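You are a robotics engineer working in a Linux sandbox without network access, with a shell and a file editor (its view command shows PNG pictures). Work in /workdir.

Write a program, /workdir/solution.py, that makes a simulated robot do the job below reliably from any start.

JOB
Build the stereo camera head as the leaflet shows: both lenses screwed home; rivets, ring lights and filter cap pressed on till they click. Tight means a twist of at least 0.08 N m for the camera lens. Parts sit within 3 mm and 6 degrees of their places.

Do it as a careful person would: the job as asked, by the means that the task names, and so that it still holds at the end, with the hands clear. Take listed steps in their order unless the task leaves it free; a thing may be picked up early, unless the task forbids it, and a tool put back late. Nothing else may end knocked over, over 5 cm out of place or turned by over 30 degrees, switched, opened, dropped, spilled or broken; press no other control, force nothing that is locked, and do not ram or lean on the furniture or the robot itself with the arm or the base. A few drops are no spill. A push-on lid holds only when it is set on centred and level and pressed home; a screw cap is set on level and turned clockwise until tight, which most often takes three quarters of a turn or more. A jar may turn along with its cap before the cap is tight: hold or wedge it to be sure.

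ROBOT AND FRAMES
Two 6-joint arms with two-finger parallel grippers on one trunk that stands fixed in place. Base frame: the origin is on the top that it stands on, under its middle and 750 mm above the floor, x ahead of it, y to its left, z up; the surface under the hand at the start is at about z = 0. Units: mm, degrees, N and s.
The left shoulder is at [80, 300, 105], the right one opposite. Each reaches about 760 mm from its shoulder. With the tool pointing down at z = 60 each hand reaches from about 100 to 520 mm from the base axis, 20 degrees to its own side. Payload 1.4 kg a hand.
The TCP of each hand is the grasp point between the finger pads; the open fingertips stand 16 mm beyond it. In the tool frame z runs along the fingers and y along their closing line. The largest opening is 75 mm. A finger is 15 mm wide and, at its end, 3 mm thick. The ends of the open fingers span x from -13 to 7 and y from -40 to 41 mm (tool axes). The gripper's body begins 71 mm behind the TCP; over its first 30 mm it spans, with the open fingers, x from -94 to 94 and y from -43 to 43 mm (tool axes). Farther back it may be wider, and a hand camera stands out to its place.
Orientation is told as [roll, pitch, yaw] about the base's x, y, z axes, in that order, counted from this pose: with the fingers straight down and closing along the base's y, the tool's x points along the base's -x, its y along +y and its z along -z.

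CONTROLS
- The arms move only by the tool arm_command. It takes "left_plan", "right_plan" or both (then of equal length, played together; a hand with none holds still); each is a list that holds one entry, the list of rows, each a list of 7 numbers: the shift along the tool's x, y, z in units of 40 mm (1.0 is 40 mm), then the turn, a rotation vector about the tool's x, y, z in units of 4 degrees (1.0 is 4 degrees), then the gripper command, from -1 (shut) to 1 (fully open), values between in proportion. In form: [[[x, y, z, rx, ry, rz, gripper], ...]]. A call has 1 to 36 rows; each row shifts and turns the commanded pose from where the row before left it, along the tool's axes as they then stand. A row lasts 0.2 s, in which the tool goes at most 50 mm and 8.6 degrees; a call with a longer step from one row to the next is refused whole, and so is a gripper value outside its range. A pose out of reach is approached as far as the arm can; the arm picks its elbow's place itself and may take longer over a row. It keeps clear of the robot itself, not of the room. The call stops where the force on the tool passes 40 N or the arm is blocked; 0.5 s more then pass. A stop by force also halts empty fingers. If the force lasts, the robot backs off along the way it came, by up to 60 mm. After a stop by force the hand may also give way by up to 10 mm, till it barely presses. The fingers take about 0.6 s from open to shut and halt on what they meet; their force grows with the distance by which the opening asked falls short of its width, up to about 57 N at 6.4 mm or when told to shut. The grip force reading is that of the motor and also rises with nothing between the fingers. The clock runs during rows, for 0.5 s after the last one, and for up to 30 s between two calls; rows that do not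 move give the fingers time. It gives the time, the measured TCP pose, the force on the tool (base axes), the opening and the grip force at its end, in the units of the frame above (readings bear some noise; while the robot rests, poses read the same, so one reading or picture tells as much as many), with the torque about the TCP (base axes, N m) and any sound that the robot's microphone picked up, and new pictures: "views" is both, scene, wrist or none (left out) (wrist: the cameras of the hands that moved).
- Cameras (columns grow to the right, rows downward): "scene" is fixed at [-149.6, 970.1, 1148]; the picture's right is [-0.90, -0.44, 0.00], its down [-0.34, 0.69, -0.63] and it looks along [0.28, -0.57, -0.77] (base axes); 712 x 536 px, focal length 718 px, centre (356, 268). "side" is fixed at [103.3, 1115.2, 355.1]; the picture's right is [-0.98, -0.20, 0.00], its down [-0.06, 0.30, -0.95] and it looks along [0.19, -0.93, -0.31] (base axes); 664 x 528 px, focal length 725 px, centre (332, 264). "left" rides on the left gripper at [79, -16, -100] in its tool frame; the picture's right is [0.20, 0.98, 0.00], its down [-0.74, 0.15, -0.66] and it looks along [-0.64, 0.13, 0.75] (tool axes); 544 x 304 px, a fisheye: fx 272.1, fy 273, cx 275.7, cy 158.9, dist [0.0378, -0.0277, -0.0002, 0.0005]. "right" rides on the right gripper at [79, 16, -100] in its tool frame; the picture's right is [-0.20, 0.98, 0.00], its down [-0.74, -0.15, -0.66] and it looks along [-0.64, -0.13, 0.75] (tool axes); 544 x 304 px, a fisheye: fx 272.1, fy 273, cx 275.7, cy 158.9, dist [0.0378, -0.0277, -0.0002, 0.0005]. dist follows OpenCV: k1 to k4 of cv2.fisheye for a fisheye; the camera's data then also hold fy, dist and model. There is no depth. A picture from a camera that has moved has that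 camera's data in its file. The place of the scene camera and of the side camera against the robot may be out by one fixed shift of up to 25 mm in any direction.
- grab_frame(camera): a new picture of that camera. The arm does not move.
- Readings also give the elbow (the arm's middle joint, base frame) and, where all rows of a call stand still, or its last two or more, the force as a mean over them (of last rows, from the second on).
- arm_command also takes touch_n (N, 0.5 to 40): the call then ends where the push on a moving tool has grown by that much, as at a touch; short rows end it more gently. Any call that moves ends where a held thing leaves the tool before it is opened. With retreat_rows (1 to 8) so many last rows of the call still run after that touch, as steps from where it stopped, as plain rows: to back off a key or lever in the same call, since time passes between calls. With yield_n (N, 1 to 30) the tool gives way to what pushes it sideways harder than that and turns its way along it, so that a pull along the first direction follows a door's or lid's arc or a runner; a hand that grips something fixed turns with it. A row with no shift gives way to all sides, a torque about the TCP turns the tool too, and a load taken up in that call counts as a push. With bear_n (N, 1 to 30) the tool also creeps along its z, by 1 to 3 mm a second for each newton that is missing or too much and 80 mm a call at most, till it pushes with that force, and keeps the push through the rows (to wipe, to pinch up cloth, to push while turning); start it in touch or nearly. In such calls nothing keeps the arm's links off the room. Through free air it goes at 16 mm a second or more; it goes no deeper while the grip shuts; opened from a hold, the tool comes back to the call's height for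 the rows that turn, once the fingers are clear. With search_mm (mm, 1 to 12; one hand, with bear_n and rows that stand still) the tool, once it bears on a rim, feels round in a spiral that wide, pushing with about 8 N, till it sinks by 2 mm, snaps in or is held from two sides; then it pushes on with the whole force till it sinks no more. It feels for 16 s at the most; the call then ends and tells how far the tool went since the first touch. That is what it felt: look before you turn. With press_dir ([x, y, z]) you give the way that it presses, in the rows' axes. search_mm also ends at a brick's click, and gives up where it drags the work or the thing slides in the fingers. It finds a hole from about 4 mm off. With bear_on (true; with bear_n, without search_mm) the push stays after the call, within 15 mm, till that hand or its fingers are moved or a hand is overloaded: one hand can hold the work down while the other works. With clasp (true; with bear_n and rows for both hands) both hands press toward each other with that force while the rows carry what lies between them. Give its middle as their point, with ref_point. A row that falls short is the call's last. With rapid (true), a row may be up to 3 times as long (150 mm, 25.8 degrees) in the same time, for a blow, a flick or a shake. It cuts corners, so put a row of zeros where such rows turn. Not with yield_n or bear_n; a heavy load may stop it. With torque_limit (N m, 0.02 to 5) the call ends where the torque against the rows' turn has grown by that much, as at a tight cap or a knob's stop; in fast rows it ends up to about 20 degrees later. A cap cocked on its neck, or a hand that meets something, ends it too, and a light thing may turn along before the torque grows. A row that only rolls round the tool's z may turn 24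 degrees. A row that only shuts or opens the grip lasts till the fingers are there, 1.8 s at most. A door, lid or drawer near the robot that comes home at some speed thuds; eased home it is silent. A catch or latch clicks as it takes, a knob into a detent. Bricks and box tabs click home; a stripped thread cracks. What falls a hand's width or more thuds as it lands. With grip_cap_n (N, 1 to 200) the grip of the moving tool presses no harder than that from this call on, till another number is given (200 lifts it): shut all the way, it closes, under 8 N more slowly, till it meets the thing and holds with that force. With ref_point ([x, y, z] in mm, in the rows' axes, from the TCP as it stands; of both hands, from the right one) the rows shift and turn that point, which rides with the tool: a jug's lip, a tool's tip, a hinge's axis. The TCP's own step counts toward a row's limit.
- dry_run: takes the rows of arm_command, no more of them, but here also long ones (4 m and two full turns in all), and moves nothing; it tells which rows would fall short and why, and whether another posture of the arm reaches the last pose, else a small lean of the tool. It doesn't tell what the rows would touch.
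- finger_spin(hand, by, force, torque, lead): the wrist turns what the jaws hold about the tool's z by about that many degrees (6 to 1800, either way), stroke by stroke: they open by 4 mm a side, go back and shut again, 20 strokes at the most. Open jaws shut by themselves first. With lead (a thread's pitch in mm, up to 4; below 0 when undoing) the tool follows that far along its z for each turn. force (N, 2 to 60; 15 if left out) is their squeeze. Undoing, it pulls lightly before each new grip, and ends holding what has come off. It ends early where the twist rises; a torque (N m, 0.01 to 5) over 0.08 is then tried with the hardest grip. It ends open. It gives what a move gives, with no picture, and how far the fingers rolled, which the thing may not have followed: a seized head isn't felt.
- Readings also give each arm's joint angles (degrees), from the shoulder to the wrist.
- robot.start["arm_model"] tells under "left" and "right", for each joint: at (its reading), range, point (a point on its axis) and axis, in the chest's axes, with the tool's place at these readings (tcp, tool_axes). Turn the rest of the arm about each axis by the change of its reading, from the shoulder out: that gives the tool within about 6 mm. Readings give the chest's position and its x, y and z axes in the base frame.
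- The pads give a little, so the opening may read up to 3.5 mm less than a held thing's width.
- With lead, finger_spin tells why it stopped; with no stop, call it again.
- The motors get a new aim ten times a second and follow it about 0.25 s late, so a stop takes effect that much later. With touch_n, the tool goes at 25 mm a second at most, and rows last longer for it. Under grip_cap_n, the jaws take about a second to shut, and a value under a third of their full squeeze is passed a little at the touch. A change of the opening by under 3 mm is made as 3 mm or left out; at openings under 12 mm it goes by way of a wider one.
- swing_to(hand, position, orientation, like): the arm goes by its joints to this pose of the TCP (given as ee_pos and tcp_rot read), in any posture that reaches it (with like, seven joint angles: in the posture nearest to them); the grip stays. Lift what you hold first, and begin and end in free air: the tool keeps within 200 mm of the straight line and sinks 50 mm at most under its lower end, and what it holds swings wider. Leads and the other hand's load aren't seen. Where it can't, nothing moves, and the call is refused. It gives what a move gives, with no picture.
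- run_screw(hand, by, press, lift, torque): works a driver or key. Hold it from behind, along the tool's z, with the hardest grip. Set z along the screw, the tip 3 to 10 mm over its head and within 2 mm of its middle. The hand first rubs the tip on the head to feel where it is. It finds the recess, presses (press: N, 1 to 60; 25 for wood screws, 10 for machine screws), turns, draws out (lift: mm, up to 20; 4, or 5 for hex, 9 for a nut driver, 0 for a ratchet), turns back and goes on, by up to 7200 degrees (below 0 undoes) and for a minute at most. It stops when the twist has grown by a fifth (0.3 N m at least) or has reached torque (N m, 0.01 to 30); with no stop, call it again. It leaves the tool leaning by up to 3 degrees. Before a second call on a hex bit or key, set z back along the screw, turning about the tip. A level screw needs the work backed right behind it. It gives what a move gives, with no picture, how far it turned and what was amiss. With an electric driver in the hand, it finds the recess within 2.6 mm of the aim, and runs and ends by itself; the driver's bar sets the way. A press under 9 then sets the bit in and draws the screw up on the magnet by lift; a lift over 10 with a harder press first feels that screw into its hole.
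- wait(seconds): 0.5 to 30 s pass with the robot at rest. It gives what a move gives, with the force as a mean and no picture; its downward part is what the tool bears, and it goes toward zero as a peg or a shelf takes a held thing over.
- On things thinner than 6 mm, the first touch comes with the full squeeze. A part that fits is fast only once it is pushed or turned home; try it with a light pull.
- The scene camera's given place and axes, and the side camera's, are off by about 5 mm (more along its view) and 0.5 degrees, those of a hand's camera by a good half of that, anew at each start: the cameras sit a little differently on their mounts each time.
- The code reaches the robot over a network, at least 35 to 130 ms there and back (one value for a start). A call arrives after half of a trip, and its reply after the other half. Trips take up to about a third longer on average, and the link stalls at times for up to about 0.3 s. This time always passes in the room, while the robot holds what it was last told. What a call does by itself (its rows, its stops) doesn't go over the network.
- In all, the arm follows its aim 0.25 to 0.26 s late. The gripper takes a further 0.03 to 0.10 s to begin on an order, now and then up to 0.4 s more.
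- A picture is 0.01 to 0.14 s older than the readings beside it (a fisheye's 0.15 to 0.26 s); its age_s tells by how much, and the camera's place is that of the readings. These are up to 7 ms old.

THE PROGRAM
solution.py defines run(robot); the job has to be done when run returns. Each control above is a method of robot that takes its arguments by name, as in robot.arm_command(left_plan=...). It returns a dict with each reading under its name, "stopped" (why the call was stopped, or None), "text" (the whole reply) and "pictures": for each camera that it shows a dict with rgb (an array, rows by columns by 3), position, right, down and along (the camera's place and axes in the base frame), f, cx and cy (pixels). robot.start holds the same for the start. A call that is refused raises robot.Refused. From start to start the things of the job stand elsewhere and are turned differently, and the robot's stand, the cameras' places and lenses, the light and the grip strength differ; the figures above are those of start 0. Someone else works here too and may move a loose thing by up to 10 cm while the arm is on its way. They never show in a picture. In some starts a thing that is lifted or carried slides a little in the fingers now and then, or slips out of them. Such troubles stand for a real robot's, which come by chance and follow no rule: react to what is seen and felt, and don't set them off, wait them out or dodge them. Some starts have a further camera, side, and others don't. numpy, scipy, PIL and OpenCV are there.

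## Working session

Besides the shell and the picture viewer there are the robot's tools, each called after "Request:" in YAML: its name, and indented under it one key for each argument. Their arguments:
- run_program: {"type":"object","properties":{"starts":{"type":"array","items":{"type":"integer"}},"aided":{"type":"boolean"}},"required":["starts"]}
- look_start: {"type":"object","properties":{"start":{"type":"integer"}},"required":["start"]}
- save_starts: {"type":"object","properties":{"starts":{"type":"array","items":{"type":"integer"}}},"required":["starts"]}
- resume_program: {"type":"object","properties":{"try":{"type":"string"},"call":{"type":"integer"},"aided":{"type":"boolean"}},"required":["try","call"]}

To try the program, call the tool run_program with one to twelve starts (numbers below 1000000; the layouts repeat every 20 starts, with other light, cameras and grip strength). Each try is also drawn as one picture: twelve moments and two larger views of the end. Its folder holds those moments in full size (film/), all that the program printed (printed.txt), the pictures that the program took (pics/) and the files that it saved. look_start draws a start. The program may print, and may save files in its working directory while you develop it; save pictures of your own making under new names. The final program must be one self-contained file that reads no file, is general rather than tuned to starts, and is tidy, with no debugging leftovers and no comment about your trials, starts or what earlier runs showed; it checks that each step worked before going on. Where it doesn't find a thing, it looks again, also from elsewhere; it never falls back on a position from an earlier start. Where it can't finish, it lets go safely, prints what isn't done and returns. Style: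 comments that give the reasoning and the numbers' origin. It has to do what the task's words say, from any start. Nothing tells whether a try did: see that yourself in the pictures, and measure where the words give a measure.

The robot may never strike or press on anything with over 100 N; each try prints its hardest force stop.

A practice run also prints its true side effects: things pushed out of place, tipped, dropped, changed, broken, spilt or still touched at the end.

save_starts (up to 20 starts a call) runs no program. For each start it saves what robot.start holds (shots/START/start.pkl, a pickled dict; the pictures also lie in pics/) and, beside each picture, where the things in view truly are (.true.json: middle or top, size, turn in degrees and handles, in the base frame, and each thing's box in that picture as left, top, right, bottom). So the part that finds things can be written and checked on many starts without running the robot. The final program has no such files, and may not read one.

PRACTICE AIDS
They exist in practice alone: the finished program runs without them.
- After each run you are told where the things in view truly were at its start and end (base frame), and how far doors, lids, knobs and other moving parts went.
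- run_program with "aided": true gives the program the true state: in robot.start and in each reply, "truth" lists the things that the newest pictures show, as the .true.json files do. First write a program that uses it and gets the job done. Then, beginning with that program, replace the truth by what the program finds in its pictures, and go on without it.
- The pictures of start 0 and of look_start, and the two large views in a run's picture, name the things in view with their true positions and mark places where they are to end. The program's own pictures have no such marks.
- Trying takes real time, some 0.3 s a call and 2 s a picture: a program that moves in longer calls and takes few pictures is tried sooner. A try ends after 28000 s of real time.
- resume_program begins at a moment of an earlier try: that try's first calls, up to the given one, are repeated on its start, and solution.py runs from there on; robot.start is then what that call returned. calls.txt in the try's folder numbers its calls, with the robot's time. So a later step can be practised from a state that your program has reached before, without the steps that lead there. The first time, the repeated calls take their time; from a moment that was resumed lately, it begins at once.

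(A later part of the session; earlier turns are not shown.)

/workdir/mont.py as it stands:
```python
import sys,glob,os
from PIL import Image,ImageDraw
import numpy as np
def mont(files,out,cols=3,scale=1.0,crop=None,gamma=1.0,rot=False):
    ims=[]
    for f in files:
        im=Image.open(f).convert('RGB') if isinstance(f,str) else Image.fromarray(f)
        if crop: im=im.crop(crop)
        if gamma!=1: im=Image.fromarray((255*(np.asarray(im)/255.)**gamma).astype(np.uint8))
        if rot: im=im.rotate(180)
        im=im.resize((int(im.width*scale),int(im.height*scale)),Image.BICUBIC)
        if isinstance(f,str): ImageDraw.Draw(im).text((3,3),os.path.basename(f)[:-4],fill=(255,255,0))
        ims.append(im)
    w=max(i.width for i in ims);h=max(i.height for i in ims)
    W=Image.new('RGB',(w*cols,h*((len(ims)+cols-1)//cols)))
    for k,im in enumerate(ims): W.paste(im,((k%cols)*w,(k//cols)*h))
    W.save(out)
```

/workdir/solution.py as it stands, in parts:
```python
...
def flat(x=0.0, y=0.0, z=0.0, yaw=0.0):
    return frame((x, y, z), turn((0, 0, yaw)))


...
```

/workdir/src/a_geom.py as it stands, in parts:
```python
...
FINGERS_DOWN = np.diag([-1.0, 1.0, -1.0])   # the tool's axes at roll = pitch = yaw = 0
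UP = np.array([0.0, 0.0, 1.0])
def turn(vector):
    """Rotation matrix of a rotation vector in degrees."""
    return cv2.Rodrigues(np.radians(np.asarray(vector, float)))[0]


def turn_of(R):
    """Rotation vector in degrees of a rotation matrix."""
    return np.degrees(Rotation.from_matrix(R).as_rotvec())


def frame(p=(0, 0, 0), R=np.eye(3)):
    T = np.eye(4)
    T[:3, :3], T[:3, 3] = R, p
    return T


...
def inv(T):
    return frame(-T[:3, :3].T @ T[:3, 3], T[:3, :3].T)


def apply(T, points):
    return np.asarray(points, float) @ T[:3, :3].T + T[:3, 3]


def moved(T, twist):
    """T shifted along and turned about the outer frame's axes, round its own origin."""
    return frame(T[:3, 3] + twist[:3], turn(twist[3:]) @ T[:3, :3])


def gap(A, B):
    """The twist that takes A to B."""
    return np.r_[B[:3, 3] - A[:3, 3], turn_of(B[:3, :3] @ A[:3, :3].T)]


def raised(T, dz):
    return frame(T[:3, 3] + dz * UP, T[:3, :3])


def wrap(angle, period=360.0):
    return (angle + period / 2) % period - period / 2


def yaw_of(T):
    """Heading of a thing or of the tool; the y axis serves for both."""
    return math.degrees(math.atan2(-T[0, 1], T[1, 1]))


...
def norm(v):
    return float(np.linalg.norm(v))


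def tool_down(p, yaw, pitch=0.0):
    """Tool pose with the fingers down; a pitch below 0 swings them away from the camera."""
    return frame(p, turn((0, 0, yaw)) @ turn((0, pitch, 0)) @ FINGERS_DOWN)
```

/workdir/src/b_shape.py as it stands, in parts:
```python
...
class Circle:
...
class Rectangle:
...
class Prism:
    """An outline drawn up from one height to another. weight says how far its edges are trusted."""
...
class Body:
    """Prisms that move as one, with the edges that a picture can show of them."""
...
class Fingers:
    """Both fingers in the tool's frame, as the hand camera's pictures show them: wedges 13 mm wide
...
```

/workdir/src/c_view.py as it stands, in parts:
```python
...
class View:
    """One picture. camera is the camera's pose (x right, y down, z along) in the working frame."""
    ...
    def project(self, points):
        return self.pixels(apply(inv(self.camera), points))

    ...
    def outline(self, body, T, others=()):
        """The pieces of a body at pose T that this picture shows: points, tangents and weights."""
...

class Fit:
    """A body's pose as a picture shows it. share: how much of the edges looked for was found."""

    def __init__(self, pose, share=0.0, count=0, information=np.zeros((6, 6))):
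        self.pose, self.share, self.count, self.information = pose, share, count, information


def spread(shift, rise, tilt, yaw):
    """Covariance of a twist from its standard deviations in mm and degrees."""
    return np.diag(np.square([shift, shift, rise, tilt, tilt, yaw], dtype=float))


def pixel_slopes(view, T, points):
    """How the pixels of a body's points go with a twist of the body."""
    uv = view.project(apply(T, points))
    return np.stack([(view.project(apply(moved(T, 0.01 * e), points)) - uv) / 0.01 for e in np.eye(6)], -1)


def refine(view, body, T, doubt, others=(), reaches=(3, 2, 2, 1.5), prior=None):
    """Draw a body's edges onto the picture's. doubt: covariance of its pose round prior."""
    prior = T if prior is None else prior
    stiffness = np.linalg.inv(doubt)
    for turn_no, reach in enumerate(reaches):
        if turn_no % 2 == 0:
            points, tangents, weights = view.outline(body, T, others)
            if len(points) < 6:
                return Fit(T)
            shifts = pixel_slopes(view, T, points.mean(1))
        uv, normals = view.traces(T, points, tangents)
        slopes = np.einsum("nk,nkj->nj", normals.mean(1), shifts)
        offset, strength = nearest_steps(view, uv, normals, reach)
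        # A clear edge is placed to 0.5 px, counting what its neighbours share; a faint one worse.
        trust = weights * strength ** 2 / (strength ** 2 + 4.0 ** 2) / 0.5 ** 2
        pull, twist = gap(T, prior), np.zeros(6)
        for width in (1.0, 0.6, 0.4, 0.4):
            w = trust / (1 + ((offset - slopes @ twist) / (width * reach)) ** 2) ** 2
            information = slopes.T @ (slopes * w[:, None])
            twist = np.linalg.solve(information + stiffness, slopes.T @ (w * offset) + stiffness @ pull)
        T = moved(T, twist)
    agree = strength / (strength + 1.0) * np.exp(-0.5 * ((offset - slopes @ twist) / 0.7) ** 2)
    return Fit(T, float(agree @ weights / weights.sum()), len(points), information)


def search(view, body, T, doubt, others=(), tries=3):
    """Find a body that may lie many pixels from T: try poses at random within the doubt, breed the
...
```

View /workdir/tmp/left.png

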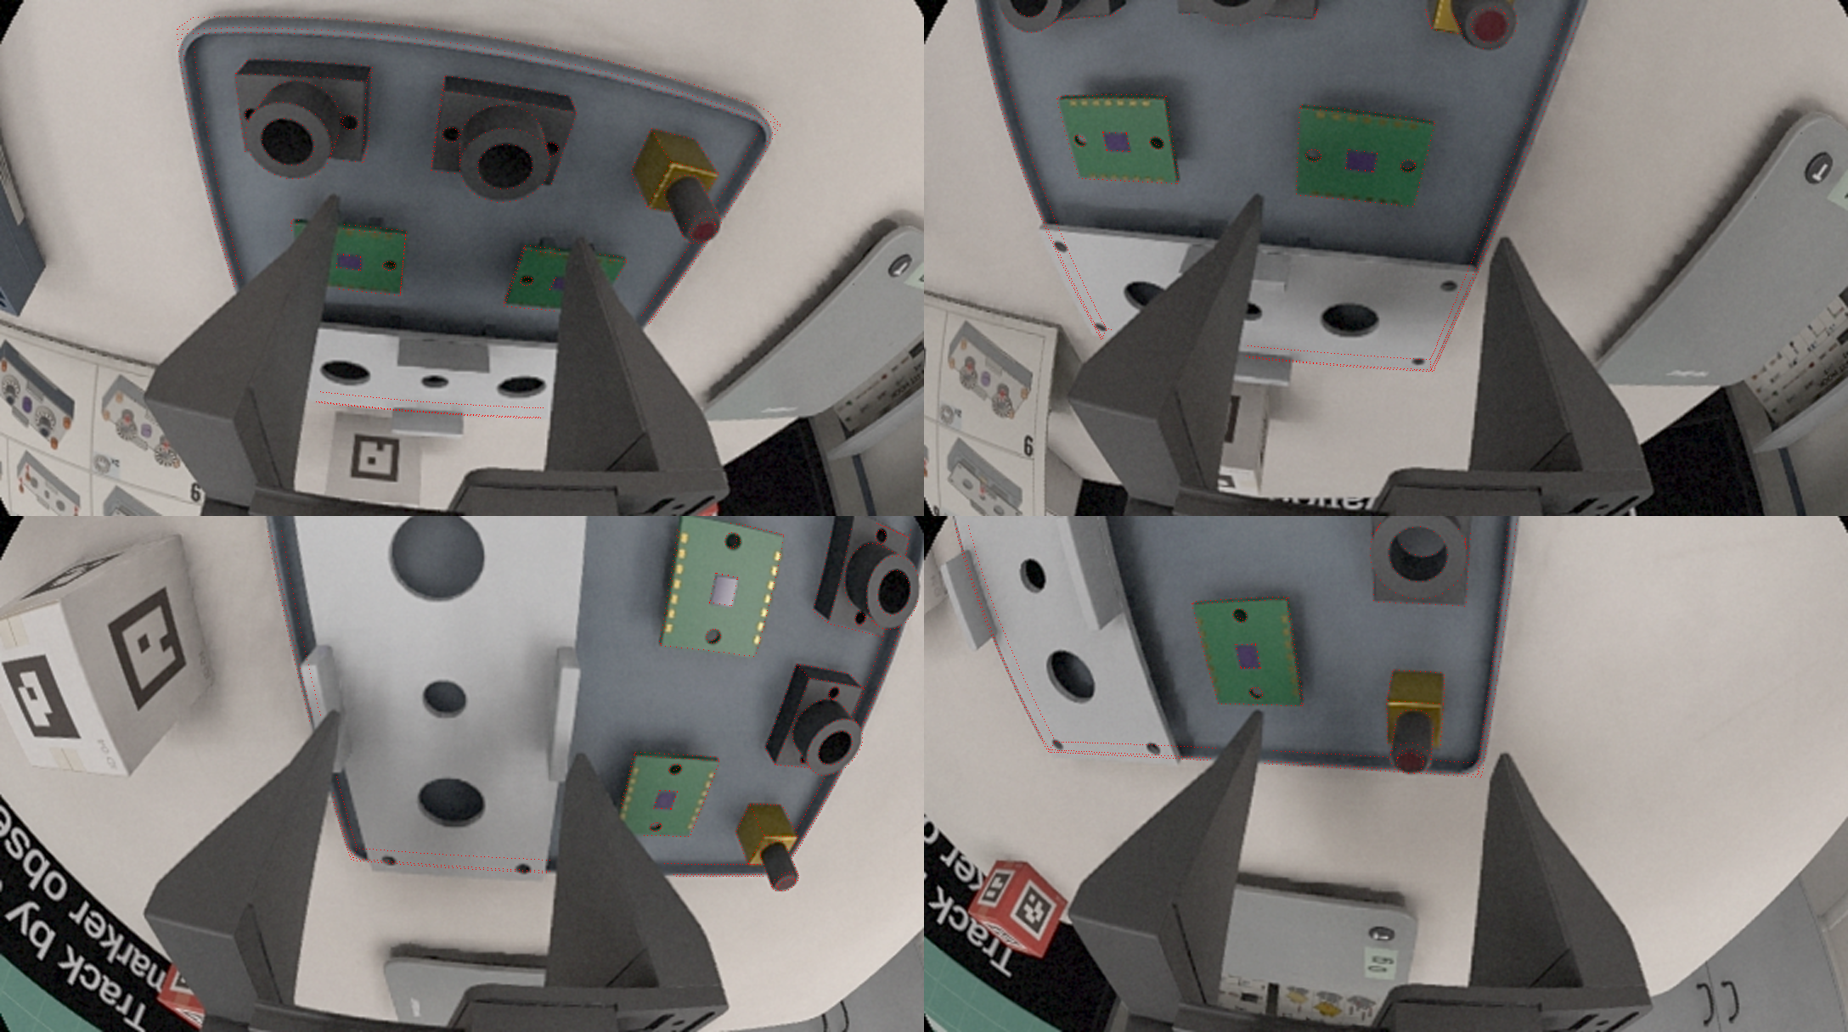

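```bash
cd /workdir; python - <<'E'
s=open('src/c_view.py').read()
old=s[s.index('class Fit:'):s.index('def spread(')]
new='''class Fit:
    """A body's pose as a picture shows it. share: how much of the edges looked for was found.
    information and pull are the picture's own evidence: the curvature and slope of its cost."""

    def __init__(self, pose, share=0.0, count=0, information=np.zeros((6, 6)), pull=np.zeros(6)):
        self.pose, self.share, self.count, self.information, self.pull = pose, share, count, information, pull


'''
s=s.replace(old,new)
s=s.replace("    return Fit(T, float(agree @ weights / weights.sum()), len(points), information)",
"    return Fit(T, float(agree @ weights / weights.sum()), len(points), information, stiffness @ gap(prior, T))")
open('src/c_view.py','w').write(s)
E
cat > src/d_parts.py <<'E'


# ---------------------------------------------------------------------------------------------
# The kit, measured in close pictures. Each part's origin is the middle of its underside.
# ---------------------------------------------------------------------------------------------

CORNERS = [(a * 90.6, b * 32.5) for a in (1, -1) for b in (1, -1)]     # of the rivets
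LENS_X = 50.0           # either lens's axis; the pins stand 16.5 mm to both sides of it
FLOOR_Z, SOCKET_Z, STANDOFF_Z, PIN_Z, WALL_Z = 18.3, 25.9, 25.8, 39.9, 42.0
BOARD_T, MOUNT_H, PLATE_T, PROJECTOR_H, LENS_H = 2.4, 26.0, 3.5, 42.0, 32.0


class Kind:
    """A sort of thing. grips: places for the TCP, with the heading of the tool, in its own frame.
    width: what the fingers close on. period: the turn after which it looks the same (0: round).
    rests: heights at which it is laid out."""

    def __init__(self, name, prisms, size, period, rests, width=0.0, grips=()):
        self.name, self.body, self.size, self.period, self.rests = name, Body(prisms), size, period, rests
        self.width, self.grips = width, grips
        self.height = max(prism.top for prism in prisms)


def pin_holes():
    return [Circle(5.2, x, 0) for x in (16.5, -16.5)]


HOUSING = Kind(
    "housing",
    [Prism(Rectangle(200, 86), 0, FLOOR_Z), Prism(Rectangle(200, 86), FLOOR_Z, WALL_Z, [Rectangle(194.6, 80.6)]),
     Prism(Rectangle(27, 27), FLOOR_Z, SOCKET_Z, [Rectangle(21.5, 21.5)])]
    + [Prism(Rectangle(15, 15, np.sign(x) * 89.8, np.sign(y) * 32.8), FLOOR_Z, WALL_Z - 0.05, [Circle(6.5, x, y)])
       for x, y in CORNERS]
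    + [Prism(Circle(diameter, side * LENS_X + x, 0), foot, top) for side in (1, -1) for x in (16.5, -16.5)
       for diameter, foot, top in ((8.55, FLOOR_Z, STANDOFF_Z), (3.0, STANDOFF_Z, PIN_Z))],
    size=200, period=180, rests=[0], width=2.7, grips=[((0, 41.6, 41), 0), ((0, -41.6, 41), 0)])
TRAY = Kind(
    "tray", [Prism(Rectangle(209, 239), 0, 4), Prism(Rectangle(209, 239), 4, 11.5, [Rectangle(204, 234)])],
    size=150, period=180, rests=[0])
# Boards and mounts are held by their ends: a pin that meets one then can't swing it in the fingers.
BOARD = Kind(
    "sensor board",
    [Prism(Rectangle(44, 36), 0, BOARD_T, pin_holes()), Prism(Rectangle(10, 8), BOARD_T, BOARD_T + 0.15)],
    size=44, period=180, rests=[16], width=44, grips=[((0, 0, 12), 90)])
MOUNT = Kind(
    "lens mount",
    [Prism(Rectangle(42, 30), 0, 11.7, pin_holes() + [Circle(16.4)]), Prism(Circle(27), 11.7, MOUNT_H, [Circle(16.4)])],
    size=42, period=180, rests=[4], width=42, grips=[((0, 0, 18.5), 90)])
PROJECTOR = Kind(
    "dot projector",
    [Prism(Rectangle(20, 20), 0, 21.3), Prism(Circle(13.7), 21.3, 40), Prism(Circle(8.8), 40, PROJECTOR_H)],
    size=30, period=90, rests=[4], width=20, grips=[((0, 0, 26.5), 0), ((0, 0, 26.5), 90)])
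PLATE = Kind(
    "face plate",
    [Prism(Rectangle(200, 86), 0, PLATE_T, [Circle(28.4, LENS_X, 0), Circle(28.4, -LENS_X, 0), Circle(15.3)]
           + [Circle(7.15, x, y) for x, y in CORNERS])]
    + [Prism(Rectangle(44, 5.6, 0, y), PLATE_T, 19.1) for y in (40.1, -40.1)],
    size=200, period=180, rests=[18], width=5.6, grips=[((0, 40.1, 22), 0), ((0, -40.1, 22), 0)])
RIVET = Kind(
    "rivet", [Prism(Circle(15), 16, 29), Prism(Circle(6), 0, 16, weight=0)],
    size=15, period=0, rests=[6], width=15, grips=[((0, 0, 34.5), 0)])
LENS = Kind(
    "lens", [Prism(Circle(24.4), 6, 12), Prism(Circle(26.5), 12, 27.3), Prism(Circle(24), 27.3, LENS_H - 0.2),
             Prism(Circle(18.2), LENS_H - 0.2, LENS_H)],
    size=25, period=0, rests=[6], width=26.5, grips=[((0, 0, 31), 0)])
CAP = Kind("filter cap", [Prism(Circle(23), 0, 14.6)], size=23, period=0, rests=[4], width=23, grips=[((0, 0, 19), 0)])
RING = Kind("ring light", [Prism(Circle(47.8), 0, 11.7, [Circle(28.1)])],
            size=48, period=0, rests=[4], width=47.8, grips=[((0, 0, 18.5), 0)])
E
cat > src/e_belief.py <<'E'


# ---------------------------------------------------------------------------------------------
# What is believed of the room: one Kalman filter holds the poses of the things and the errors
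# of the arms' readings. Every fit of a thing in a hand camera's picture corrects both.
# ---------------------------------------------------------------------------------------------

class Thing:
    """A part. local is its pose in the room, or in the tool's frame while an arm holds it."""

    def __init__(self, kind, pose):
        self.kind, self.body, self.local, self.holder, self.slot = kind, kind.body, pose, None, None

    @property
    def pose(self):
        return self.holder.pose @ self.local if self.holder else self.local

    def correct(self, twist):
        self.local = moved(self.local, twist)


def lever(offset):
    """Turns a twist about one point into the twist about another that lies at this offset."""
    x, y, z = np.radians(offset)
    A = np.eye(6)
    A[:3, 3:] = [[0, z, -y], [-z, 0, x], [y, -x, 0]]
    return A


def both(R):
    """Turns the axes of a twist."""
    return np.kron(np.eye(2), R)


class Belief:
    def __init__(self):
        self.members, self.covariance = [], np.zeros((0, 0))

    def reset(self, member, doubt):
        """Know this much of an arm or a thing, and nothing of its ties to the others."""
        if member.slot is None:
            member.slot = slice(len(self.covariance), len(self.covariance) + len(doubt))
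            self.members.append(member)
            self.covariance = np.pad(self.covariance, (0, len(doubt)))
        self.covariance[member.slot], self.covariance[:, member.slot] = 0, 0
        self.loosen(member, doubt)

    def loosen(self, member, doubt):
        self.covariance[member.slot, member.slot] += doubt

    def fade(self, member, keep, doubt):
        """Keep only a share of what is known; the rest falls back to the given doubt."""
        self.covariance[member.slot] *= keep[:, None]
        self.covariance[:, member.slot] *= keep
        self.loosen(member, doubt * (1 - keep ** 2))

    def link(self, arm, thing):
        """How the thing's pose, as the arm's camera sees it, hangs on the filter's state."""
        H = np.zeros((6, len(self.covariance)))
        if thing.holder:
            H[:, thing.slot] = both(arm.pose[:3, :3])
        else:
            H[:, thing.slot] = np.eye(6)
            H[:, arm.slot] = -lever(thing.pose[:3, 3] - arm.pose[:3, 3]) @ arm.error_slopes()
        return H

    def doubt(self, arm, thing):
        H = self.link(arm, thing)
        return H @ self.covariance @ H.T + spread(0.1, 0.1, 0.05, 0.05)

    def learn(self, arm, thing, fit):
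        # However many edges agree, blur and the model's own faults leave 0.1 mm, and a quarter
        # of a pixel in the apparent size, which tells the distance and the tilt.
        sight = fit.pose[:3, 3] - arm.camera[:3, 3]
        slant = 0.1 + 10 / thing.kind.size
        floor = spread(0.1, 0.1, slant, slant)
        floor[:3, :3] += np.outer(sight, sight) * (0.25 * norm(sight) / (272 * thing.kind.size)) ** 2
        H, P = self.link(arm, thing), self.covariance
        gain = P @ H.T @ np.linalg.inv(np.eye(6) + fit.information @ (H @ P @ H.T + floor))
        change = gain @ (fit.information @ gap(thing.pose, fit.pose) + fit.pull)
        P = P - gain @ fit.information @ H @ P
        self.covariance = (P + P.T) / 2
        for member in self.members:
            member.correct(change[member.slot])
E
cat > src/f_arm.py <<'E'


# ---------------------------------------------------------------------------------------------
# The arms. Paths are planned in joint angles, so that each joint's friction can be allowed for.
# ---------------------------------------------------------------------------------------------

JOINTS = [0, 1, 3, 4, 5, 6]     # the third of the seven readings stands for no joint
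STICK = np.array([0.3, 0.55, 0.55, 0.55, 0.42, 0.45])   # degrees by which a moving joint trails its aim
# Errors of the readings: six joint zeros (degrees), the tool's length, and a rest of play and
# bending (a twist) that is new in every posture.
ERRORS = np.diag(np.square([1.2, 1.5, 1.5, 3.5, 2.5, 1.5, 4.0, 0.8, 0.8, 0.8, 0.25, 0.25, 0.25]))
RACK_ROW = 256          # below this row a hand camera sees only its own gripper
WIDEST = 75.0


class Setback(Exception):
    """A step did not work out."""


class Chain:
    """An arm's kinematics as its readings have it."""

    def __init__(self, start, side):
        model, chest = start["arm_model"][side], np.array(start["chest position"])
        self.at, self.range = np.array(model["at"])[JOINTS], np.array(model["range"])[JOINTS]
        self.points = np.array(model["point"])[JOINTS] + chest
        self.axes = np.array(model["axis"], float)[JOINTS]
        self.axes /= np.linalg.norm(self.axes, axis=1, keepdims=True)
        axes = Rotation.from_matrix(np.array(model["tool_axes"]).T).as_matrix()
        self.tool = frame(np.array(model["tcp"]) + chest, axes)

    def forward(self, q):
        """The tool's pose, and its twist for a degree of each joint."""
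        T, axes, points = np.eye(4), [], []
        for axis, point, angle in zip(self.axes, self.points, q - self.at):
            axes.append(T[:3, :3] @ axis)
            points.append(apply(T, point))
            R = turn(axis * angle)
            T = T @ frame(point - R @ point, R)
        T = T @ self.tool
        return T, np.vstack([np.radians(np.cross(axes, T[:3, 3] - np.array(points))).T, np.transpose(axes)])

    def solve(self, T, q):
        """The joint angles near q that give this pose, or None."""
        q = np.array(q, float)
        for _ in range(40):
            now, slopes = self.forward(q)
            miss = gap(now, T)
            if np.abs(miss).max() < 2e-3:
                return np.r_[q[:5], wrap(q[5])]
            step = np.linalg.solve(slopes.T @ slopes + 1e-4 * np.eye(6), slopes.T @ miss)
            q += step * min(1, 20 / np.abs(step).max())
        return None

    def room(self, q):
        """Degrees to the nearest joint stop."""
        return -90.0 if q is None else min((q - self.range[:, 0]).min(), (self.range[:, 1] - q).min())


class Arm:
    """q is what the joints read, aim the pose last commanded; pose is where the tool truly is."""

    def __init__(self, robot, side, belief):
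        self.robot, self.side, self.belief, self.slot = robot, side, belief, None
        self.chain = Chain(robot.start, side)
        self.base = self.chain.points[0, :2]
        self.errors, self.q = np.zeros(13), self.chain.at
        belief.reset(self, ERRORS)
        self.take(robot.start)
        self.aim, self.aim_known, self.last_look = self.reading, False, self.reading
        self.stick, self.sag, self.way = STICK.copy(), np.zeros(6), np.zeros(6)
        self.opening, self.held = WIDEST, None
        picture = robot.start["pictures"][side]
        self.mount = inv(self.reading) @ View(picture).camera

    # -- where the tool is

    def take(self, reply):
        turned = Rotation.from_euler("xyz", reply[self.side + "_tcp_rot"], degrees=True).as_matrix()
        self.reply, self.reading = reply, frame(reply[self.side + "_ee_pos"], turned @ FINGERS_DOWN)
        self.q = self.chain.solve(self.reading, np.array(reply[self.side + "_joint angles"])[JOINTS])
        self.width = reply[self.side + "_grip_width"]
        self.pose = self.place(self.q)

    def place(self, q):
        return moved(self.chain.forward(q + self.errors[:6])[0] @ frame((0, 0, self.errors[6])), self.errors[7:])

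    def joints(self, T, near=None):
        """What the joints must read for the tool to be truly at T; None if nothing will do."""
        if near is None:
            q = np.array([0.0, 10, 100, 70, 90, 0])
            ahead = self.chain.forward(q)[1][5]     # which way the first and last joints turn the tool
            q[0], q[5] = self.bearing(T) * ahead[0], wrap(yaw_of(T) - self.bearing(T)) * ahead[5]
        else:
            q = near + self.errors[:6]
        q = self.chain.solve(moved(T, -self.errors[7:]) @ frame((0, 0, -self.errors[6])), q)
        return None if q is None else q - self.errors[:6]

    def bearing(self, T):
        return math.degrees(math.atan2(T[1, 3] - self.base[1], T[0, 3] - self.base[0]))

    def room(self, T):
        return self.chain.room(self.joints(T))

    def error_slopes(self):
        return np.c_[self.chain.forward(self.q + self.errors[:6])[1], np.r_[self.pose[:3, 2], 0, 0, 0], np.eye(6)]

    def correct(self, change):
        self.errors = self.errors + change
        self.pose = self.place(self.q)

    @property
    def camera(self):
        return self.pose @ self.mount

    def look(self):
        """A new picture. The farther the arm has come, the less its last play and bending hold."""
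        way = gap(self.last_look, self.reading)
        keep = np.r_[np.ones(7), np.full(6, 0.85 * math.exp(-(norm(way[:3]) + 2 * norm(way[3:])) / 150))]
        self.belief.fade(self, keep, ERRORS)
        self.correct(self.errors * (keep - 1))
        self.last_look = self.reading
        view = View(self.robot.grab_frame(camera=self.side)["pictures"][self.side], self.camera)
        view.blind[RACK_ROW:] = True
        view.covers = [(Fingers(self.width, 0.8).prisms, inv(self.mount))]
        return view

    def find_mount(self):
        """The camera sits some mm off its told place; the open fingers in its picture tell how."""
        view = self.look()
        view.covers = []
        fit = search(view, Fingers(self.width), self.pose, spread(2.5, 2.5, 0.3, 0.3))
        return fit.share, inv(fit.pose) @ self.camera

    # -- moving

    def command(self, rows, **options):
        """Send rows of shift and turn (mm, degrees), each with the opening (mm)."""
        plan = [[*(row[:3] / 40).tolist(), *(row[3:6] / 4).tolist(), float(row[6] / 37.5 - 1)] for row in np.array(rows)]
        self.take(self.robot.arm_command(**{self.side + "_plan": [plan]}, **options))
        if self.reply["stopped"] or "bear_n" in options:
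            self.aim, self.aim_known, self.way = self.reading, False, np.zeros(6)
        return self.reply

    def still(self, count):
        return [np.r_[np.zeros(6), self.opening]] * count

    def play(self, path, free=True, rest=2, **options):
        """Run through joint angles, a row each, leading every joint by what it will trail.
        In free air the miss at the end teaches how much that is."""
        rows, last = [], self.q
        for q in path:
            self.way = np.clip(self.way + (q - last) / 0.25, -1, 1)
            aim = self.chain.forward(q + self.sag + self.way * self.stick)[0]
            step = gap(self.aim, aim)
            count = math.ceil(max(norm(step[:3]) / 48, norm(step[3:]) / 8.4, 1))    # the limits of a row
            start = self.aim
            for k in range(1, count + 1):
                aim = moved(start, step * k / count)
                change = inv(self.aim) @ aim
                rows.append(np.r_[change[:3, 3], turn_of(change[:3, :3]), self.opening])
                self.aim = aim
            last = q
        rows += self.still(rest)
        for first in range(0, len(rows), 36):
            if self.command(rows[first:first + 36], **options)["stopped"]:
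                if free:
                    raise Setback(f"the {self.side} arm was stopped: {self.reply['stopped']}")
                return
        if free:
            miss = np.clip(last - self.q, -1.5, 1.5) * (np.abs(self.way) == 1)
            self.sag = self.sag + 0.35 * miss
            self.stick = np.clip(self.stick + 0.2 * miss * self.way, 0.1, 1.3)

    def line(self, T, speed=120.0, start=None):
        """Joint angles along a straight way to T that starts and ends softly (speed in mm/s)."""
        q = self.q if start is None else start
        origin = self.place(q)
        way, path = gap(origin, T), []
        count = math.ceil(max(norm(way[:3]) / speed, norm(way[3:]) / 25, 0.2) / 0.2)
        for k in range(1, count + 1):
            q = self.joints(moved(origin, way * (1 - math.cos(math.pi * k / count)) / 2), q)
            if self.chain.room(q) < 0:
                raise Setback(f"the {self.side} arm can't reach {T[:3, 3].round()}")
            path.append(q)
        return path

    def sweep(self, q, start):
        """Joint angles from start to q, all joints together."""
        way = gap(self.place(start), self.place(q))
        count = math.ceil(max(norm(way[:3]) / 28, np.abs(q - start).max() / 6, norm(way[3:]) / 5, 1))
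        return [start + (q - start) * (1 - math.cos(math.pi * k / count)) / 2 for k in range(1, count + 1)]

    def leaning(self, T):
        """T, or where the wrist's stop forbids it, T with the fingers swung outward."""
        outward = turn((0, 0, self.bearing(T))) @ [0, -1.0, 0]
        for lean in range(0, 41, 4):
            leant = moved(T, np.r_[0, 0, 0, lean * outward])
            if self.room(leant) > 2:
                return leant
        raise Setback(f"the {self.side} arm can't reach {T[:3, 3].round()}")

    def move(self, T, speed=120.0):
        self.play(self.line(T, speed))

    def travel(self, T, height):
        """Go to T over everything: straight up until the TCP is at this height, across, and down."""
        over = self.leaning(raised(T, max(height - T[2, 3], 0)))
        path = [self.q]
        if self.pose[2, 3] < height - 3:
            path += self.line(self.leaning(raised(self.pose, height - self.pose[2, 3])))
        if not self.aim_known:
            self.play(path, free=False, rest=0)
            self.swing(self.q)
            path = [self.q]
        path += self.sweep(self.joints(over), path[-1])
        self.play(path[1:] + self.line(self.leaning(T), start=path[-1]))

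    def swing(self, q):
        """The rows are steps from a commanded pose that no reading tells; this sets it outright."""
        aim = self.chain.forward(q)[0]
        angles = Rotation.from_matrix(aim[:3, :3] @ FINGERS_DOWN).as_euler("xyz", degrees=True)
        try:
            self.take(self.robot.swing_to(hand=self.side, position=aim[:3, 3].tolist(), orientation=angles.tolist()))
        except self.robot.Refused:
            return
        self.aim, self.aim_known, self.way = aim, True, np.zeros(6)

    def run_up(self, q, point):
        """Joint angles about 9 mm over q, with every joint well outside its sticking band."""
        T = self.place(q)
        slopes = (lever(apply(T, point) - T[:3, 3]) @ self.chain.forward(q)[1])[:3]
        random = np.random.default_rng(0)
        steps = random.uniform(1.1, 2.2, (3000, 6)) * random.choice([-1, 1], (3000, 6))
        steps[:, 1] = np.abs(steps[:, 1]) * np.sign(slopes[2, 1])   # the shoulder comes down last
        cost = np.linalg.norm((steps @ slopes.T - 9 * UP) * [1, 1, 0.5], axis=1)
        inside = ((q + steps > self.chain.range[:, 0] + 1) & (q + steps < self.chain.range[:, 1] - 1)).all(1)
        return steps[np.argmin(cost + 10 * ~inside)]

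    def settle(self, T, point, within, tries=6):
        """Bring a point of the tool to its place for the pose T. Sticking joints move in jerks of
        a mm or more, but after a soft run-up they land within about 0.35 mm: so try and try again."""
        q = self.joints(T, self.q)
        if self.chain.room(q) < 0:
            raise Setback(f"the {self.side} arm can't reach {T[:3, 3].round()}")
        back = self.run_up(q, point)
        for _ in range(tries):
            self.play(self.line(self.place(q + back)) + [q + back * (1 - k / 6) ** 2 for k in range(7)])
            miss = apply(self.pose, point) - apply(T, point)
            if norm(miss[:2]) < within and abs(miss[2]) < 1.0:
                break

    def grip(self, opening, **options):
        self.opening = float(np.clip(opening, 0, WIDEST))
        self.command(self.still(3), **options)
E
cat > /tmp/t.py <<'E'
import sys; sys.path.insert(0,'/workdir/dev')
from common import *
class R: pass
r=R(); r.start=pickle.load(open('/workdir/shots/0/start.pkl','rb'))
a=Arm(r,'right',Belief()); print(a.chain.range.T, a.mount, a.base)
for pitch in (0,-10,-20):
  for z in (25,60,85,110):
    print(pitch,z,[max([rr for rr in range(250,620,10) if a.room(tool_down((60+rr,-300,z),y,pitch))>2],default=0) for y in (0,45,90,110)])
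t=time.time(); T=tool_down((250,0,60),40); q=a.joints(T); print(q,time.time()-t); b=a.run_up(q,(0,0,0)); print(b,gap(T,a.place(q+b)),time.time()-t)
E
python /tmp/t.py
```

```text
[[-148.  -88.    2.  -88.    2. -118.]
 [ 173.  118.  175.   88.  178.  118.]] [[ -0.2   -0.74  -0.64  79.44]
 [  0.98  -0.15  -0.13  16.86]
 [  0.    -0.66   0.75 -99.39]
 [  0.     0.     0.     1.  ]] [  60. -300.]
0 25 [460, 470, 500, 510]
0 60 [440, 450, 480, 490]
0 85 [410, 430, 460, 470]
0 110 [390, 400, 430, 450]
-10 25 [500, 500, 500, 490]
-10 60 [490, 490, 480, 470]
-10 85 [480, 470, 460, 440]
-10 110 [460, 450, 430, 410]
-20 25 [550, 530, 500, 470]
-20 60 [530, 520, 470, 430]
-20 85 [520, 510, 450, 400]
-20 110 [510, 490, 420, 360]
[55.72 28.91 83.02 68.08 90.   15.72] 0.0010056495666503906
[-1.28 -2.    1.44 -1.28 -2.01  1.8 ] [ 1.01  0.11  6.11  2.65  0.63 -3.05] 0.003756284713745117
```

```bash
cd /workdir; python - <<'E'
s=open('src/e_belief.py').read()
s=s.replace('''    """A part. local is its pose in the room, or in the tool's frame while an arm holds it."""''','''    """A part. local is its pose in the room, or in the frame of the tool or housing that holds it."""''')
old=s[s.index("        if thing.holder:\n            H[:, thing.slot] = both"):s.index("        return H\n")]
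new='''        H[:, thing.slot] = both(thing.holder.pose[:3, :3]) if thing.holder else np.eye(6)
        if isinstance(thing.holder, Thing):
            H[:, thing.holder.slot] = lever(thing.pose[:3, 3] - thing.holder.pose[:3, 3])
        if thing.holder is not arm:
            H[:, arm.slot] = -lever(thing.pose[:3, 3] - arm.pose[:3, 3]) @ arm.error_slopes()
'''
s=s.replace(old,new)
open('src/e_belief.py','w').write(s)
E
cat > src/h_job.py <<'E'


# ---------------------------------------------------------------------------------------------
# The job.
# ---------------------------------------------------------------------------------------------

CLEAR = 108.0       # height of the TCP on its way: a held part then passes over the tallest thing
HOVER = 2.0         # a part waits this far over its hole while its aim is checked


class Job:
    def __init__(self, robot):
        self.robot, self.belief, self.things = robot, Belief(), []
        self.left, self.right = Arm(robot, "left", self.belief), Arm(robot, "right", self.belief)
        self.work = None

    def add(self, kind, pose, doubt):
        thing = Thing(kind, pose)
        self.belief.reset(thing, doubt)
        self.things.append(thing)
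        return thing

    def hand_over(self, thing, holder, doubt, pose=None):
        """From now on the thing rides with this tool or housing, or (None) lies in the room."""
        pose = thing.pose if pose is None else pose
        axes = both(holder.pose[:3, :3].T) if holder else np.eye(6)
        thing.local, thing.holder = inv(holder.pose) @ pose if holder else pose, holder
        self.belief.reset(thing, axes @ doubt @ axes.T)

    def sight(self, arm, view, thing):
        view.camera = arm.camera
        T, doubt = thing.pose, self.belief.doubt(arm, thing)
        others = [(t.body, t.pose) for t in self.things
                  if t is not thing and t.kind is not TRAY and norm(t.pose[:3, 3] - T[:3, 3]) < 160]
        points = view.outline(thing.body, T, others)[0]
        if len(points) < 10:
            return None
        slopes = pixel_slopes(view, T, points[::5, 1])
        blur = math.sqrt(np.einsum("nki,ij,nkj->", slopes, doubt, slopes) / len(slopes))
        fit = refine(view, thing.body, T, 2 * doubt, others) if blur < 2.5 else Fit(T)
        if fit.share < 0.6:
            fit = max(fit, search(view, thing.body, T, 2 * doubt, others), key=lambda f: f.share)
        log(f'   {thing.kind.name} blur {blur:.1f} share {fit.share:.2f} n {fit.count}', gap(T, fit.pose))  # DEV
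        if fit.share < 0.45:
            return False
        self.belief.learn(arm, thing, fit)
        return True

    def observe(self, arm, *things):
        view = arm.look()
        seen = [self.sight(arm, view, thing) for thing in things]
        snap(self, arm, view, things)  # DEV
        return seen

    def grasps(self, arm, thing, pitch=0.0):
        """Poses of the tool in the thing's frame that would hold it."""
        period = thing.kind.period or 15
        return [flat(yaw=a) @ tool_down(p, heading + flip, pitch) for p, heading in thing.kind.grips
                for a in ((0,) if thing.kind.period else range(0, 180, period)) for flip in (0, 180)]

    def twist_of(self, arm, T):
        return abs(wrap(yaw_of(T) - arm.bearing(T)))

    def pick(self, arm, thing, grasp, force=200):
        kind = thing.kind
        near = [t for t in self.things if t is not thing and not t.holder and t.kind is not TRAY
                and norm(t.pose[:3, 3] - thing.pose[:3, 3]) < 110]
        arm.opening = min(kind.width + 16, WIDEST)
        arm.travel(raised(thing.pose @ grasp, 45), CLEAR)
        self.observe(arm, thing, *near)
        arm.move(raised(thing.pose @ grasp, 14))
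        self.observe(arm, thing, *near)
        arm.settle(thing.pose @ grasp, (0, 0, 12), 0.8, 3)
        self.observe(arm, thing, *near)
        log('at grasp', gap(grasp, inv(thing.pose) @ arm.pose))  # DEV
        doubt = self.belief.doubt(arm, thing)
        arm.grip(0, grip_cap_n=force)
        log('gripped', arm.width, arm.reply[arm.side + '_gripper_force'])  # DEV
        self.hand_over(thing, arm, doubt + spread(0.7, 0.5, 1.0, 1.5))
        arm.held = thing

    def seat_for(self, arm, part, seat):
        """Of the seat's turns that look alike, the one that suits the wrist best."""
        turns = [flat(yaw=a) for a in range(0, 360, part.kind.period or 10)]
        def ease(turned):
            T = seat @ turned @ inv(part.local)
            return min(arm.room(raised(T, 25)), 6) * 30 - self.twist_of(arm, T)
        return max(turns, key=ease)

    def fitted(self):
        return [t for t in self.things if t.holder is self.work]

    def present(self, arm, part, seat, entry, within):
        """Line a held part up HOVER over its entry and dip it in. seat: gives its pose when home."""
        arm.travel(raised(seat() @ inv(part.local), entry + 18), CLEAR)
        self.observe(arm, self.work, part, *self.fitted())
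        for attempt in range(6):
            point = part.local[:3, 3]
            dip = (lever(part.pose[:3, 3] - arm.pose[:3, 3]) @ arm.chain.forward(arm.q)[1])[:3, 1]
            goal = frame(raised(seat(), entry)[:3, 3] + HOVER * dip / dip[2], seat()[:3, :3])
            arm.settle(goal @ inv(part.local), point, within, 3)
            self.observe(arm, self.work, part, *self.fitted())
            miss = gap(raised(seat(), entry), part.pose)
            aside = miss[:2] - miss[2] * dip[:2] / dip[2]
            log('hover', aside, miss)  # DEV
            if norm(aside) < within and 0.5 < miss[2] < 3.5:
                break
        q = arm.q.copy()
        arm.play([q - np.eye(6)[1] * k * (miss[2] + 3) / dip[2] / 4 for k in range(1, 5)], free=False)
        self.belief.loosen(self.work, spread(0.5, 0, 0, 0.3))
        self.belief.loosen(part, spread(0.3, 0.3, 1, 0.5))
        self.observe(arm, self.work, part, *self.fitted())
        log('dipped', arm.q - q, gap(raised(seat(), entry), part.pose), arm.reply[arm.side + '_mean force'])  # DEV

    def lower(self, arm, part, seat, beyond=2.0):
        arm.play(arm.line(raised(seat(), -beyond) @ inv(part.local), 12), free=False)
        self.belief.loosen(self.work, spread(0.7, 0, 0, 0.5))
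        self.belief.loosen(part, spread(0.3, 0.3, 1, 0.5))
        self.observe(arm, self.work, part, *self.fitted())
        log('lowered', gap(seat(), part.pose), arm.reply[arm.side + '_mean force'], arm.reply['stopped'])  # DEV

    def release(self, arm, holder, pose):
        part, arm.held = arm.held, None
        arm.grip(min(part.kind.width + 10, WIDEST))
        self.hand_over(part, holder, spread(0.6, 0.4, 0.5, 1.5), pose)
        arm.move(raised(arm.pose, 25), 60)

    def install(self, arm, part, local, entry, within, grasp):
        self.pick(arm, part, grasp)
        arm.move(raised(arm.pose, 30), 60)
        self.observe(arm, part)
        log('in hand', gap(inv(grasp), part.local))  # DEV
        local = local @ self.seat_for(arm, part, self.work.pose @ local)
        def seat():
            return self.work.pose @ local
        self.present(arm, part, seat, entry, within)
        self.lower(arm, part, seat)
        self.release(arm, self.work, seat())
        self.observe(arm, self.work, *self.fitted())
        log('PLACED', part.kind.name, gap(local, part.local))  # DEV
E
cat > dev/hooks.py <<'E'


import pickle, time, io, sys, traceback, os
np.set_printoptions(precision=2,suppress=True,linewidth=200)
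_LOG=open('log.txt','w'); _S=dict(calls=0,clock=0,pic=0)
def log(*a):
    print('%4d %5.0f'%(_S['calls'],_S['clock']),*[('%.2f'%x if isinstance(x,float) else x) for x in a],file=_LOG,flush=True)
class Spy:
    def __init__(s,robot): s._r=robot; s.start=robot.start; s.Refused=robot.Refused
    def __getattr__(s,name):
        f=getattr(s._r,name)
        def call(**kw):
            try: r=f(**kw)
            finally: _S['calls']+=1
            _S['clock']=r.get('clock',_S['clock'])
            extra=[l for l in r['text'].split('\n') if l and not l.startswith(('left_','right_','clock','chest','left joints','right joints','taken','picture'))]
            if name!='grab_frame' and (extra or r.get('stopped')): log('  !!',name,r.get('stopped') or '','|'.join(extra)[:400])
            return r
        return call
def snap(job,arm,view,things):
    view.camera=arm.camera; s=2
    im=cv2.resize((255*(view.rgb[:270]/255)**0.65).astype(np.uint8),None,fx=s,fy=s,interpolation=cv2.INTER_CUBIC)
    for t in things:
        p,tg,w=view.outline(t.body,t.pose,[(o.body,o.pose) for o in job.things if o is not t and o.kind is not TRAY and norm(o.pose[:3,3]-t.pose[:3,3])<160])
        if len(p):
            u=((view.project(apply(t.pose,p[:,1::2].reshape(-1,3)))+0.5)*s-0.5).round().astype(int); u=u[u[:,1]<im.shape[0]]
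            im[u[:,1],u[:,0]]=(0,255,0) if t.holder is arm else (255,0,0)
    os.makedirs('o',exist_ok=True); cv2.imwrite('o/%04d.jpg'%_S['calls'],im[...,::-1],[1,92])
    pickle.dump(dict(side=arm.side,camera=view.camera,mount=arm.mount,width=arm.width,things=[(t.kind.name,t.pose,t.holder is arm,t in things) for t in job.things]),open('o/%04d.pkl'%_S['calls'],'wb'))
def _named():
    return {k:v for k,v in globals().items() if isinstance(v,(type,Kind)) and getattr(v,'__module__',None)==Kind.__module__}
def keep(job,tag):
    names={id(v):k for k,v in _named().items()}; names.update({id(v.body):k+'.body' for k,v in _named().items() if isinstance(v,Kind)})
    class P(pickle.Pickler):
        def persistent_id(s,o): return 'robot' if isinstance(o,Spy) else names.get(id(o))
    P(open('state_%s.pkl'%tag,'wb')).dump((job,dict(_S))); log('STATE',tag)
def restore(robot,path):
    class U(pickle.Unpickler):
        def persistent_load(s,k): return robot if k=='robot' else eval(k)
    job,S=U(open(path,'rb')).load(); _S.update(S); return job
E
cat > build.sh <<'E'
#!/bin/bash
# usage: build.sh dev extra.py | build.sh final
cd /workdir
if [ "$1" = final ]; then cat src/*.py | grep -v '# DEV$' > solution.py
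else cat src/*.py dev/hooks.py $2 > solution.py; fi
python -m py_compile solution.py
E
chmod +x build.sh
cat > dev/x1.py <<'E'
def seed(job,robot,s):
    import json,glob
    K={'camera housing':HOUSING,'sensor board':BOARD,'lens mount':MOUNT,'dot projector':PROJECTOR,'face plate':PLATE,'push rivet':RIVET,'camera lens':LENS,'filter cap':CAP,'ring light':RING}
    seen=set()
    for f in glob.glob(f'/workdir/shots/{s%20}/pics/*.true.json'):
        for t in json.load(open(f))['things']:
            if t['name'] in K and tuple(t['centre']) not in seen:
                seen.add(tuple(t['centre'])); k=K[t['name']]
                loose=k in (BOARD,PLATE)
                job.add(k,flat(*t['centre'][:2],k.rests[0],t['yaw']),spread(3,0.3 if not loose else 1.5,0.1 if not loose else 2,2))
    job.work=[t for t in job.things if t.kind is HOUSING][0]
def of(job,k): return [t for t in job.things if t.kind is k and not t.holder]
def easy(job,arm,t,pitch=0):
    return min([g for g in job.grasps(arm,t,pitch) if arm.room(raised(t.pose@g,14))>2],key=lambda g:job.twist_of(arm,t.pose@g)+0.2*norm((t.pose@g)[:2,3]-arm.base))
def run(robot):
    s=int(os.getcwd().split('start')[-1].split('_')[0]); robot=Spy(robot); job=Job(robot); seed(job,robot,s); L,R=job.left,job.right
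    try:
        for a in (L,R):
            a.move(tool_down((300,a.base[1],125),0)); a.swing(a.q); sh,M=a.find_mount(); log('mount',sh,gap(a.mount,M)); a.mount=M
        H=job.work; c=H.pose[:3,3]
        for dy in (0,-60,60):
            T=tool_down((*c[:2],115),L.bearing(H.pose)+dy)@frame((-20,0,0)); L.travel(T,CLEAR); job.observe(L,H); log('errors',L.errors)
        best=None
        for g in job.grasps(L,H):
            for yaw in (0,180):
                goal=flat(205,45,0,yaw); 
                if min(L.room(H.pose@g),L.room(goal@g))>2:
                    cost=abs(wrap(yaw-yaw_of(H.pose)))+0.3*max(job.twist_of(L,H.pose@g),job.twist_of(L,goal@g))
                    if best is None or cost<best[0]: best=cost,g,goal
        _,g,goal=best
        job.pick(L,H,g); L.move(raised(L.pose,14),40); job.belief.loosen(H,spread(1,1,3,1)); job.observe(L,H); log('in hand',gap(inv(g),H.local),L.reply['left_mean force'])
        L.move(raised(goal,14)@inv(H.local),60); job.observe(L,H); L.play(L.line(raised(goal,-1)@inv(H.local),20),free=False)
        job.release(L,None,goal); job.belief.loosen(H,spread(3,0,0,2)); job.observe(L,H); log('housing',gap(goal,H.pose)); keep(job,'housing')
        for kind,z,entry in ((BOARD,STANDOFF_Z,PIN_Z-STANDOFF_Z),(MOUNT,STANDOFF_Z+BOARD_T,PIN_Z-STANDOFF_Z-BOARD_T)):
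            for x,t in zip((50,-50),of(job,kind)):
                job.install(L,t,flat(x,0,z),entry,0.45,easy(job,L,t))
            keep(job,kind.name.split()[1])
        t=of(job,PROJECTOR)[0]; job.install(L,t,flat(0,0,FLOOR_Z),SOCKET_Z-FLOOR_Z,0.35,easy(job,L,t)); keep(job,'projector'); log('errors',L.errors,L.stick,L.sag)
        L.travel(tool_down((250,200,120),-30),CLEAR)
    except Exception:
        log(traceback.format_exc())
E
./build.sh dev dev/x1.py; python - <<'E'
import json,glob
for s in range(20):
    T={tuple(t['centre']):t for f in glob.glob(f'/workdir/shots/{s}/pics/*.true.json') for t in json.load(open(f))['things']}
    print(s,len(T),[(t['centre'],t['yaw'],t['tilt']) for t in T.values() if t['name'] in('face plate','camera housing')],[t['centre'][:2] for t in T.values() if t['name']=='sensor board'])
E
```

```text
0 16 [([296.0, 160.0, 21.0], 28.0, 0), ([398.0, 579.0, 28.0], 74.0, 0)] [[306.0, 616.0], [301.0, 526.0]]
1 16 [([278.0, 71.0, 21.0], 62.0, 0), ([319.0, 447.0, 28.0], -91.0, 0)] [[250.0, 520.0], [257.0, 430.0]]
2 16 [([212.0, 142.0, 21.0], -136.0, 0), ([416.0, 570.0, 25.0], -92.0, 4)] [[307.0, 535.0], [307.0, 445.0]]
3 16 [([222.0, 79.0, 21.0], -159.0, 0), ([380.0, 388.0, 28.0], 124.0, 0)] [[300.0, 434.0], [296.0, 344.0]]
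4 16 [([261.0, 246.0, 21.0], 173.0, 0), ([390.0, 528.0, 28.0], -87.0, 0)] [[298.0, 569.0], [302.0, 479.0]]
5 16 [([299.0, 218.0, 21.0], 42.0, 0), ([375.0, 669.0, 28.0], 99.0, 0)] [[301.0, 619.0], [297.0, 529.0]]
6 16 [([248.0, 75.0, 21.0], 19.0, 0), ([397.0, 523.0, 26.0], 120.0, 4)] [[311.0, 517.0], [305.0, 427.0]]
7 16 [([223.0, 98.0, 21.0], 91.0, 0), ([310.0, 406.0, 24.0], 89.0, 7)] [[296.0, 549.0], [295.0, 459.0]]
8 16 [([262.0, 87.0, 21.0], 179.0, 0), ([375.0, 466.0, 24.0], 58.0, 7)] [[305.0, 410.0], [309.0, 320.0]]
9 16 [([244.0, 55.0, 21.0], -117.0, 0), ([396.0, 405.0, 28.0], 97.0, 0)] [[297.0, 415.0], [304.0, 325.0]]
10 16 [([267.0, 105.0, 21.0], -31.0, 0), ([395.0, 454.0, 28.0], -83.0, 0)] [[300.0, 488.0], [311.0, 399.0]]
11 16 [([278.0, 126.0, 21.0], -42.0, 0), ([344.0, 409.0, 25.0], -100.0, 7)] [[301.0, 541.0], [300.0, 451.0]]
12 16 [([226.0, 144.0, 21.0], 20.0, 0), ([405.0, 563.0, 27.0], -109.0, 4)] [[304.0, 568.0], [305.0, 478.0]]
13 16 [([306.0, 136.0, 21.0], 133.0, 0), ([397.0, 522.0, 28.0], -89.0, 0)] [[306.0, 566.0], [308.0, 476.0]]
14 16 [([228.0, 288.0, 21.0], -110.0, 0), ([332.0, 512.0, 27.0], -92.0, 7)] [[307.0, 635.0], [307.0, 545.0]]
15 16 [([220.0, 179.0, 21.0], 100.0, 0), ([409.0, 544.0, 28.0], -79.0, 0)] [[297.0, 608.0], [298.0, 518.0]]
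16 16 [([324.0, 115.0, 21.0], 142.0, 0), ([369.0, 523.0, 27.0], -135.0, 3)] [[299.0, 497.0], [299.0, 407.0]]
17 16 [([227.0, 214.0, 21.0], 67.0, 0), ([343.0, 605.0, 26.0], 79.0, 7)] [[305.0, 570.0], [303.0, 480.0]]
18 16 [([234.0, 87.0, 21.0], 89.0, 0), ([354.0, 382.0, 27.0], -76.0, 4)] [[304.0, 503.0], [305.0, 413.0]]
19 16 [([246.0, 139.0, 21.0], -109.0, 0), ([331.0, 532.0, 29.0], -85.0, 1)] [[297.0, 581.0], [312.0, 493.0]]
```

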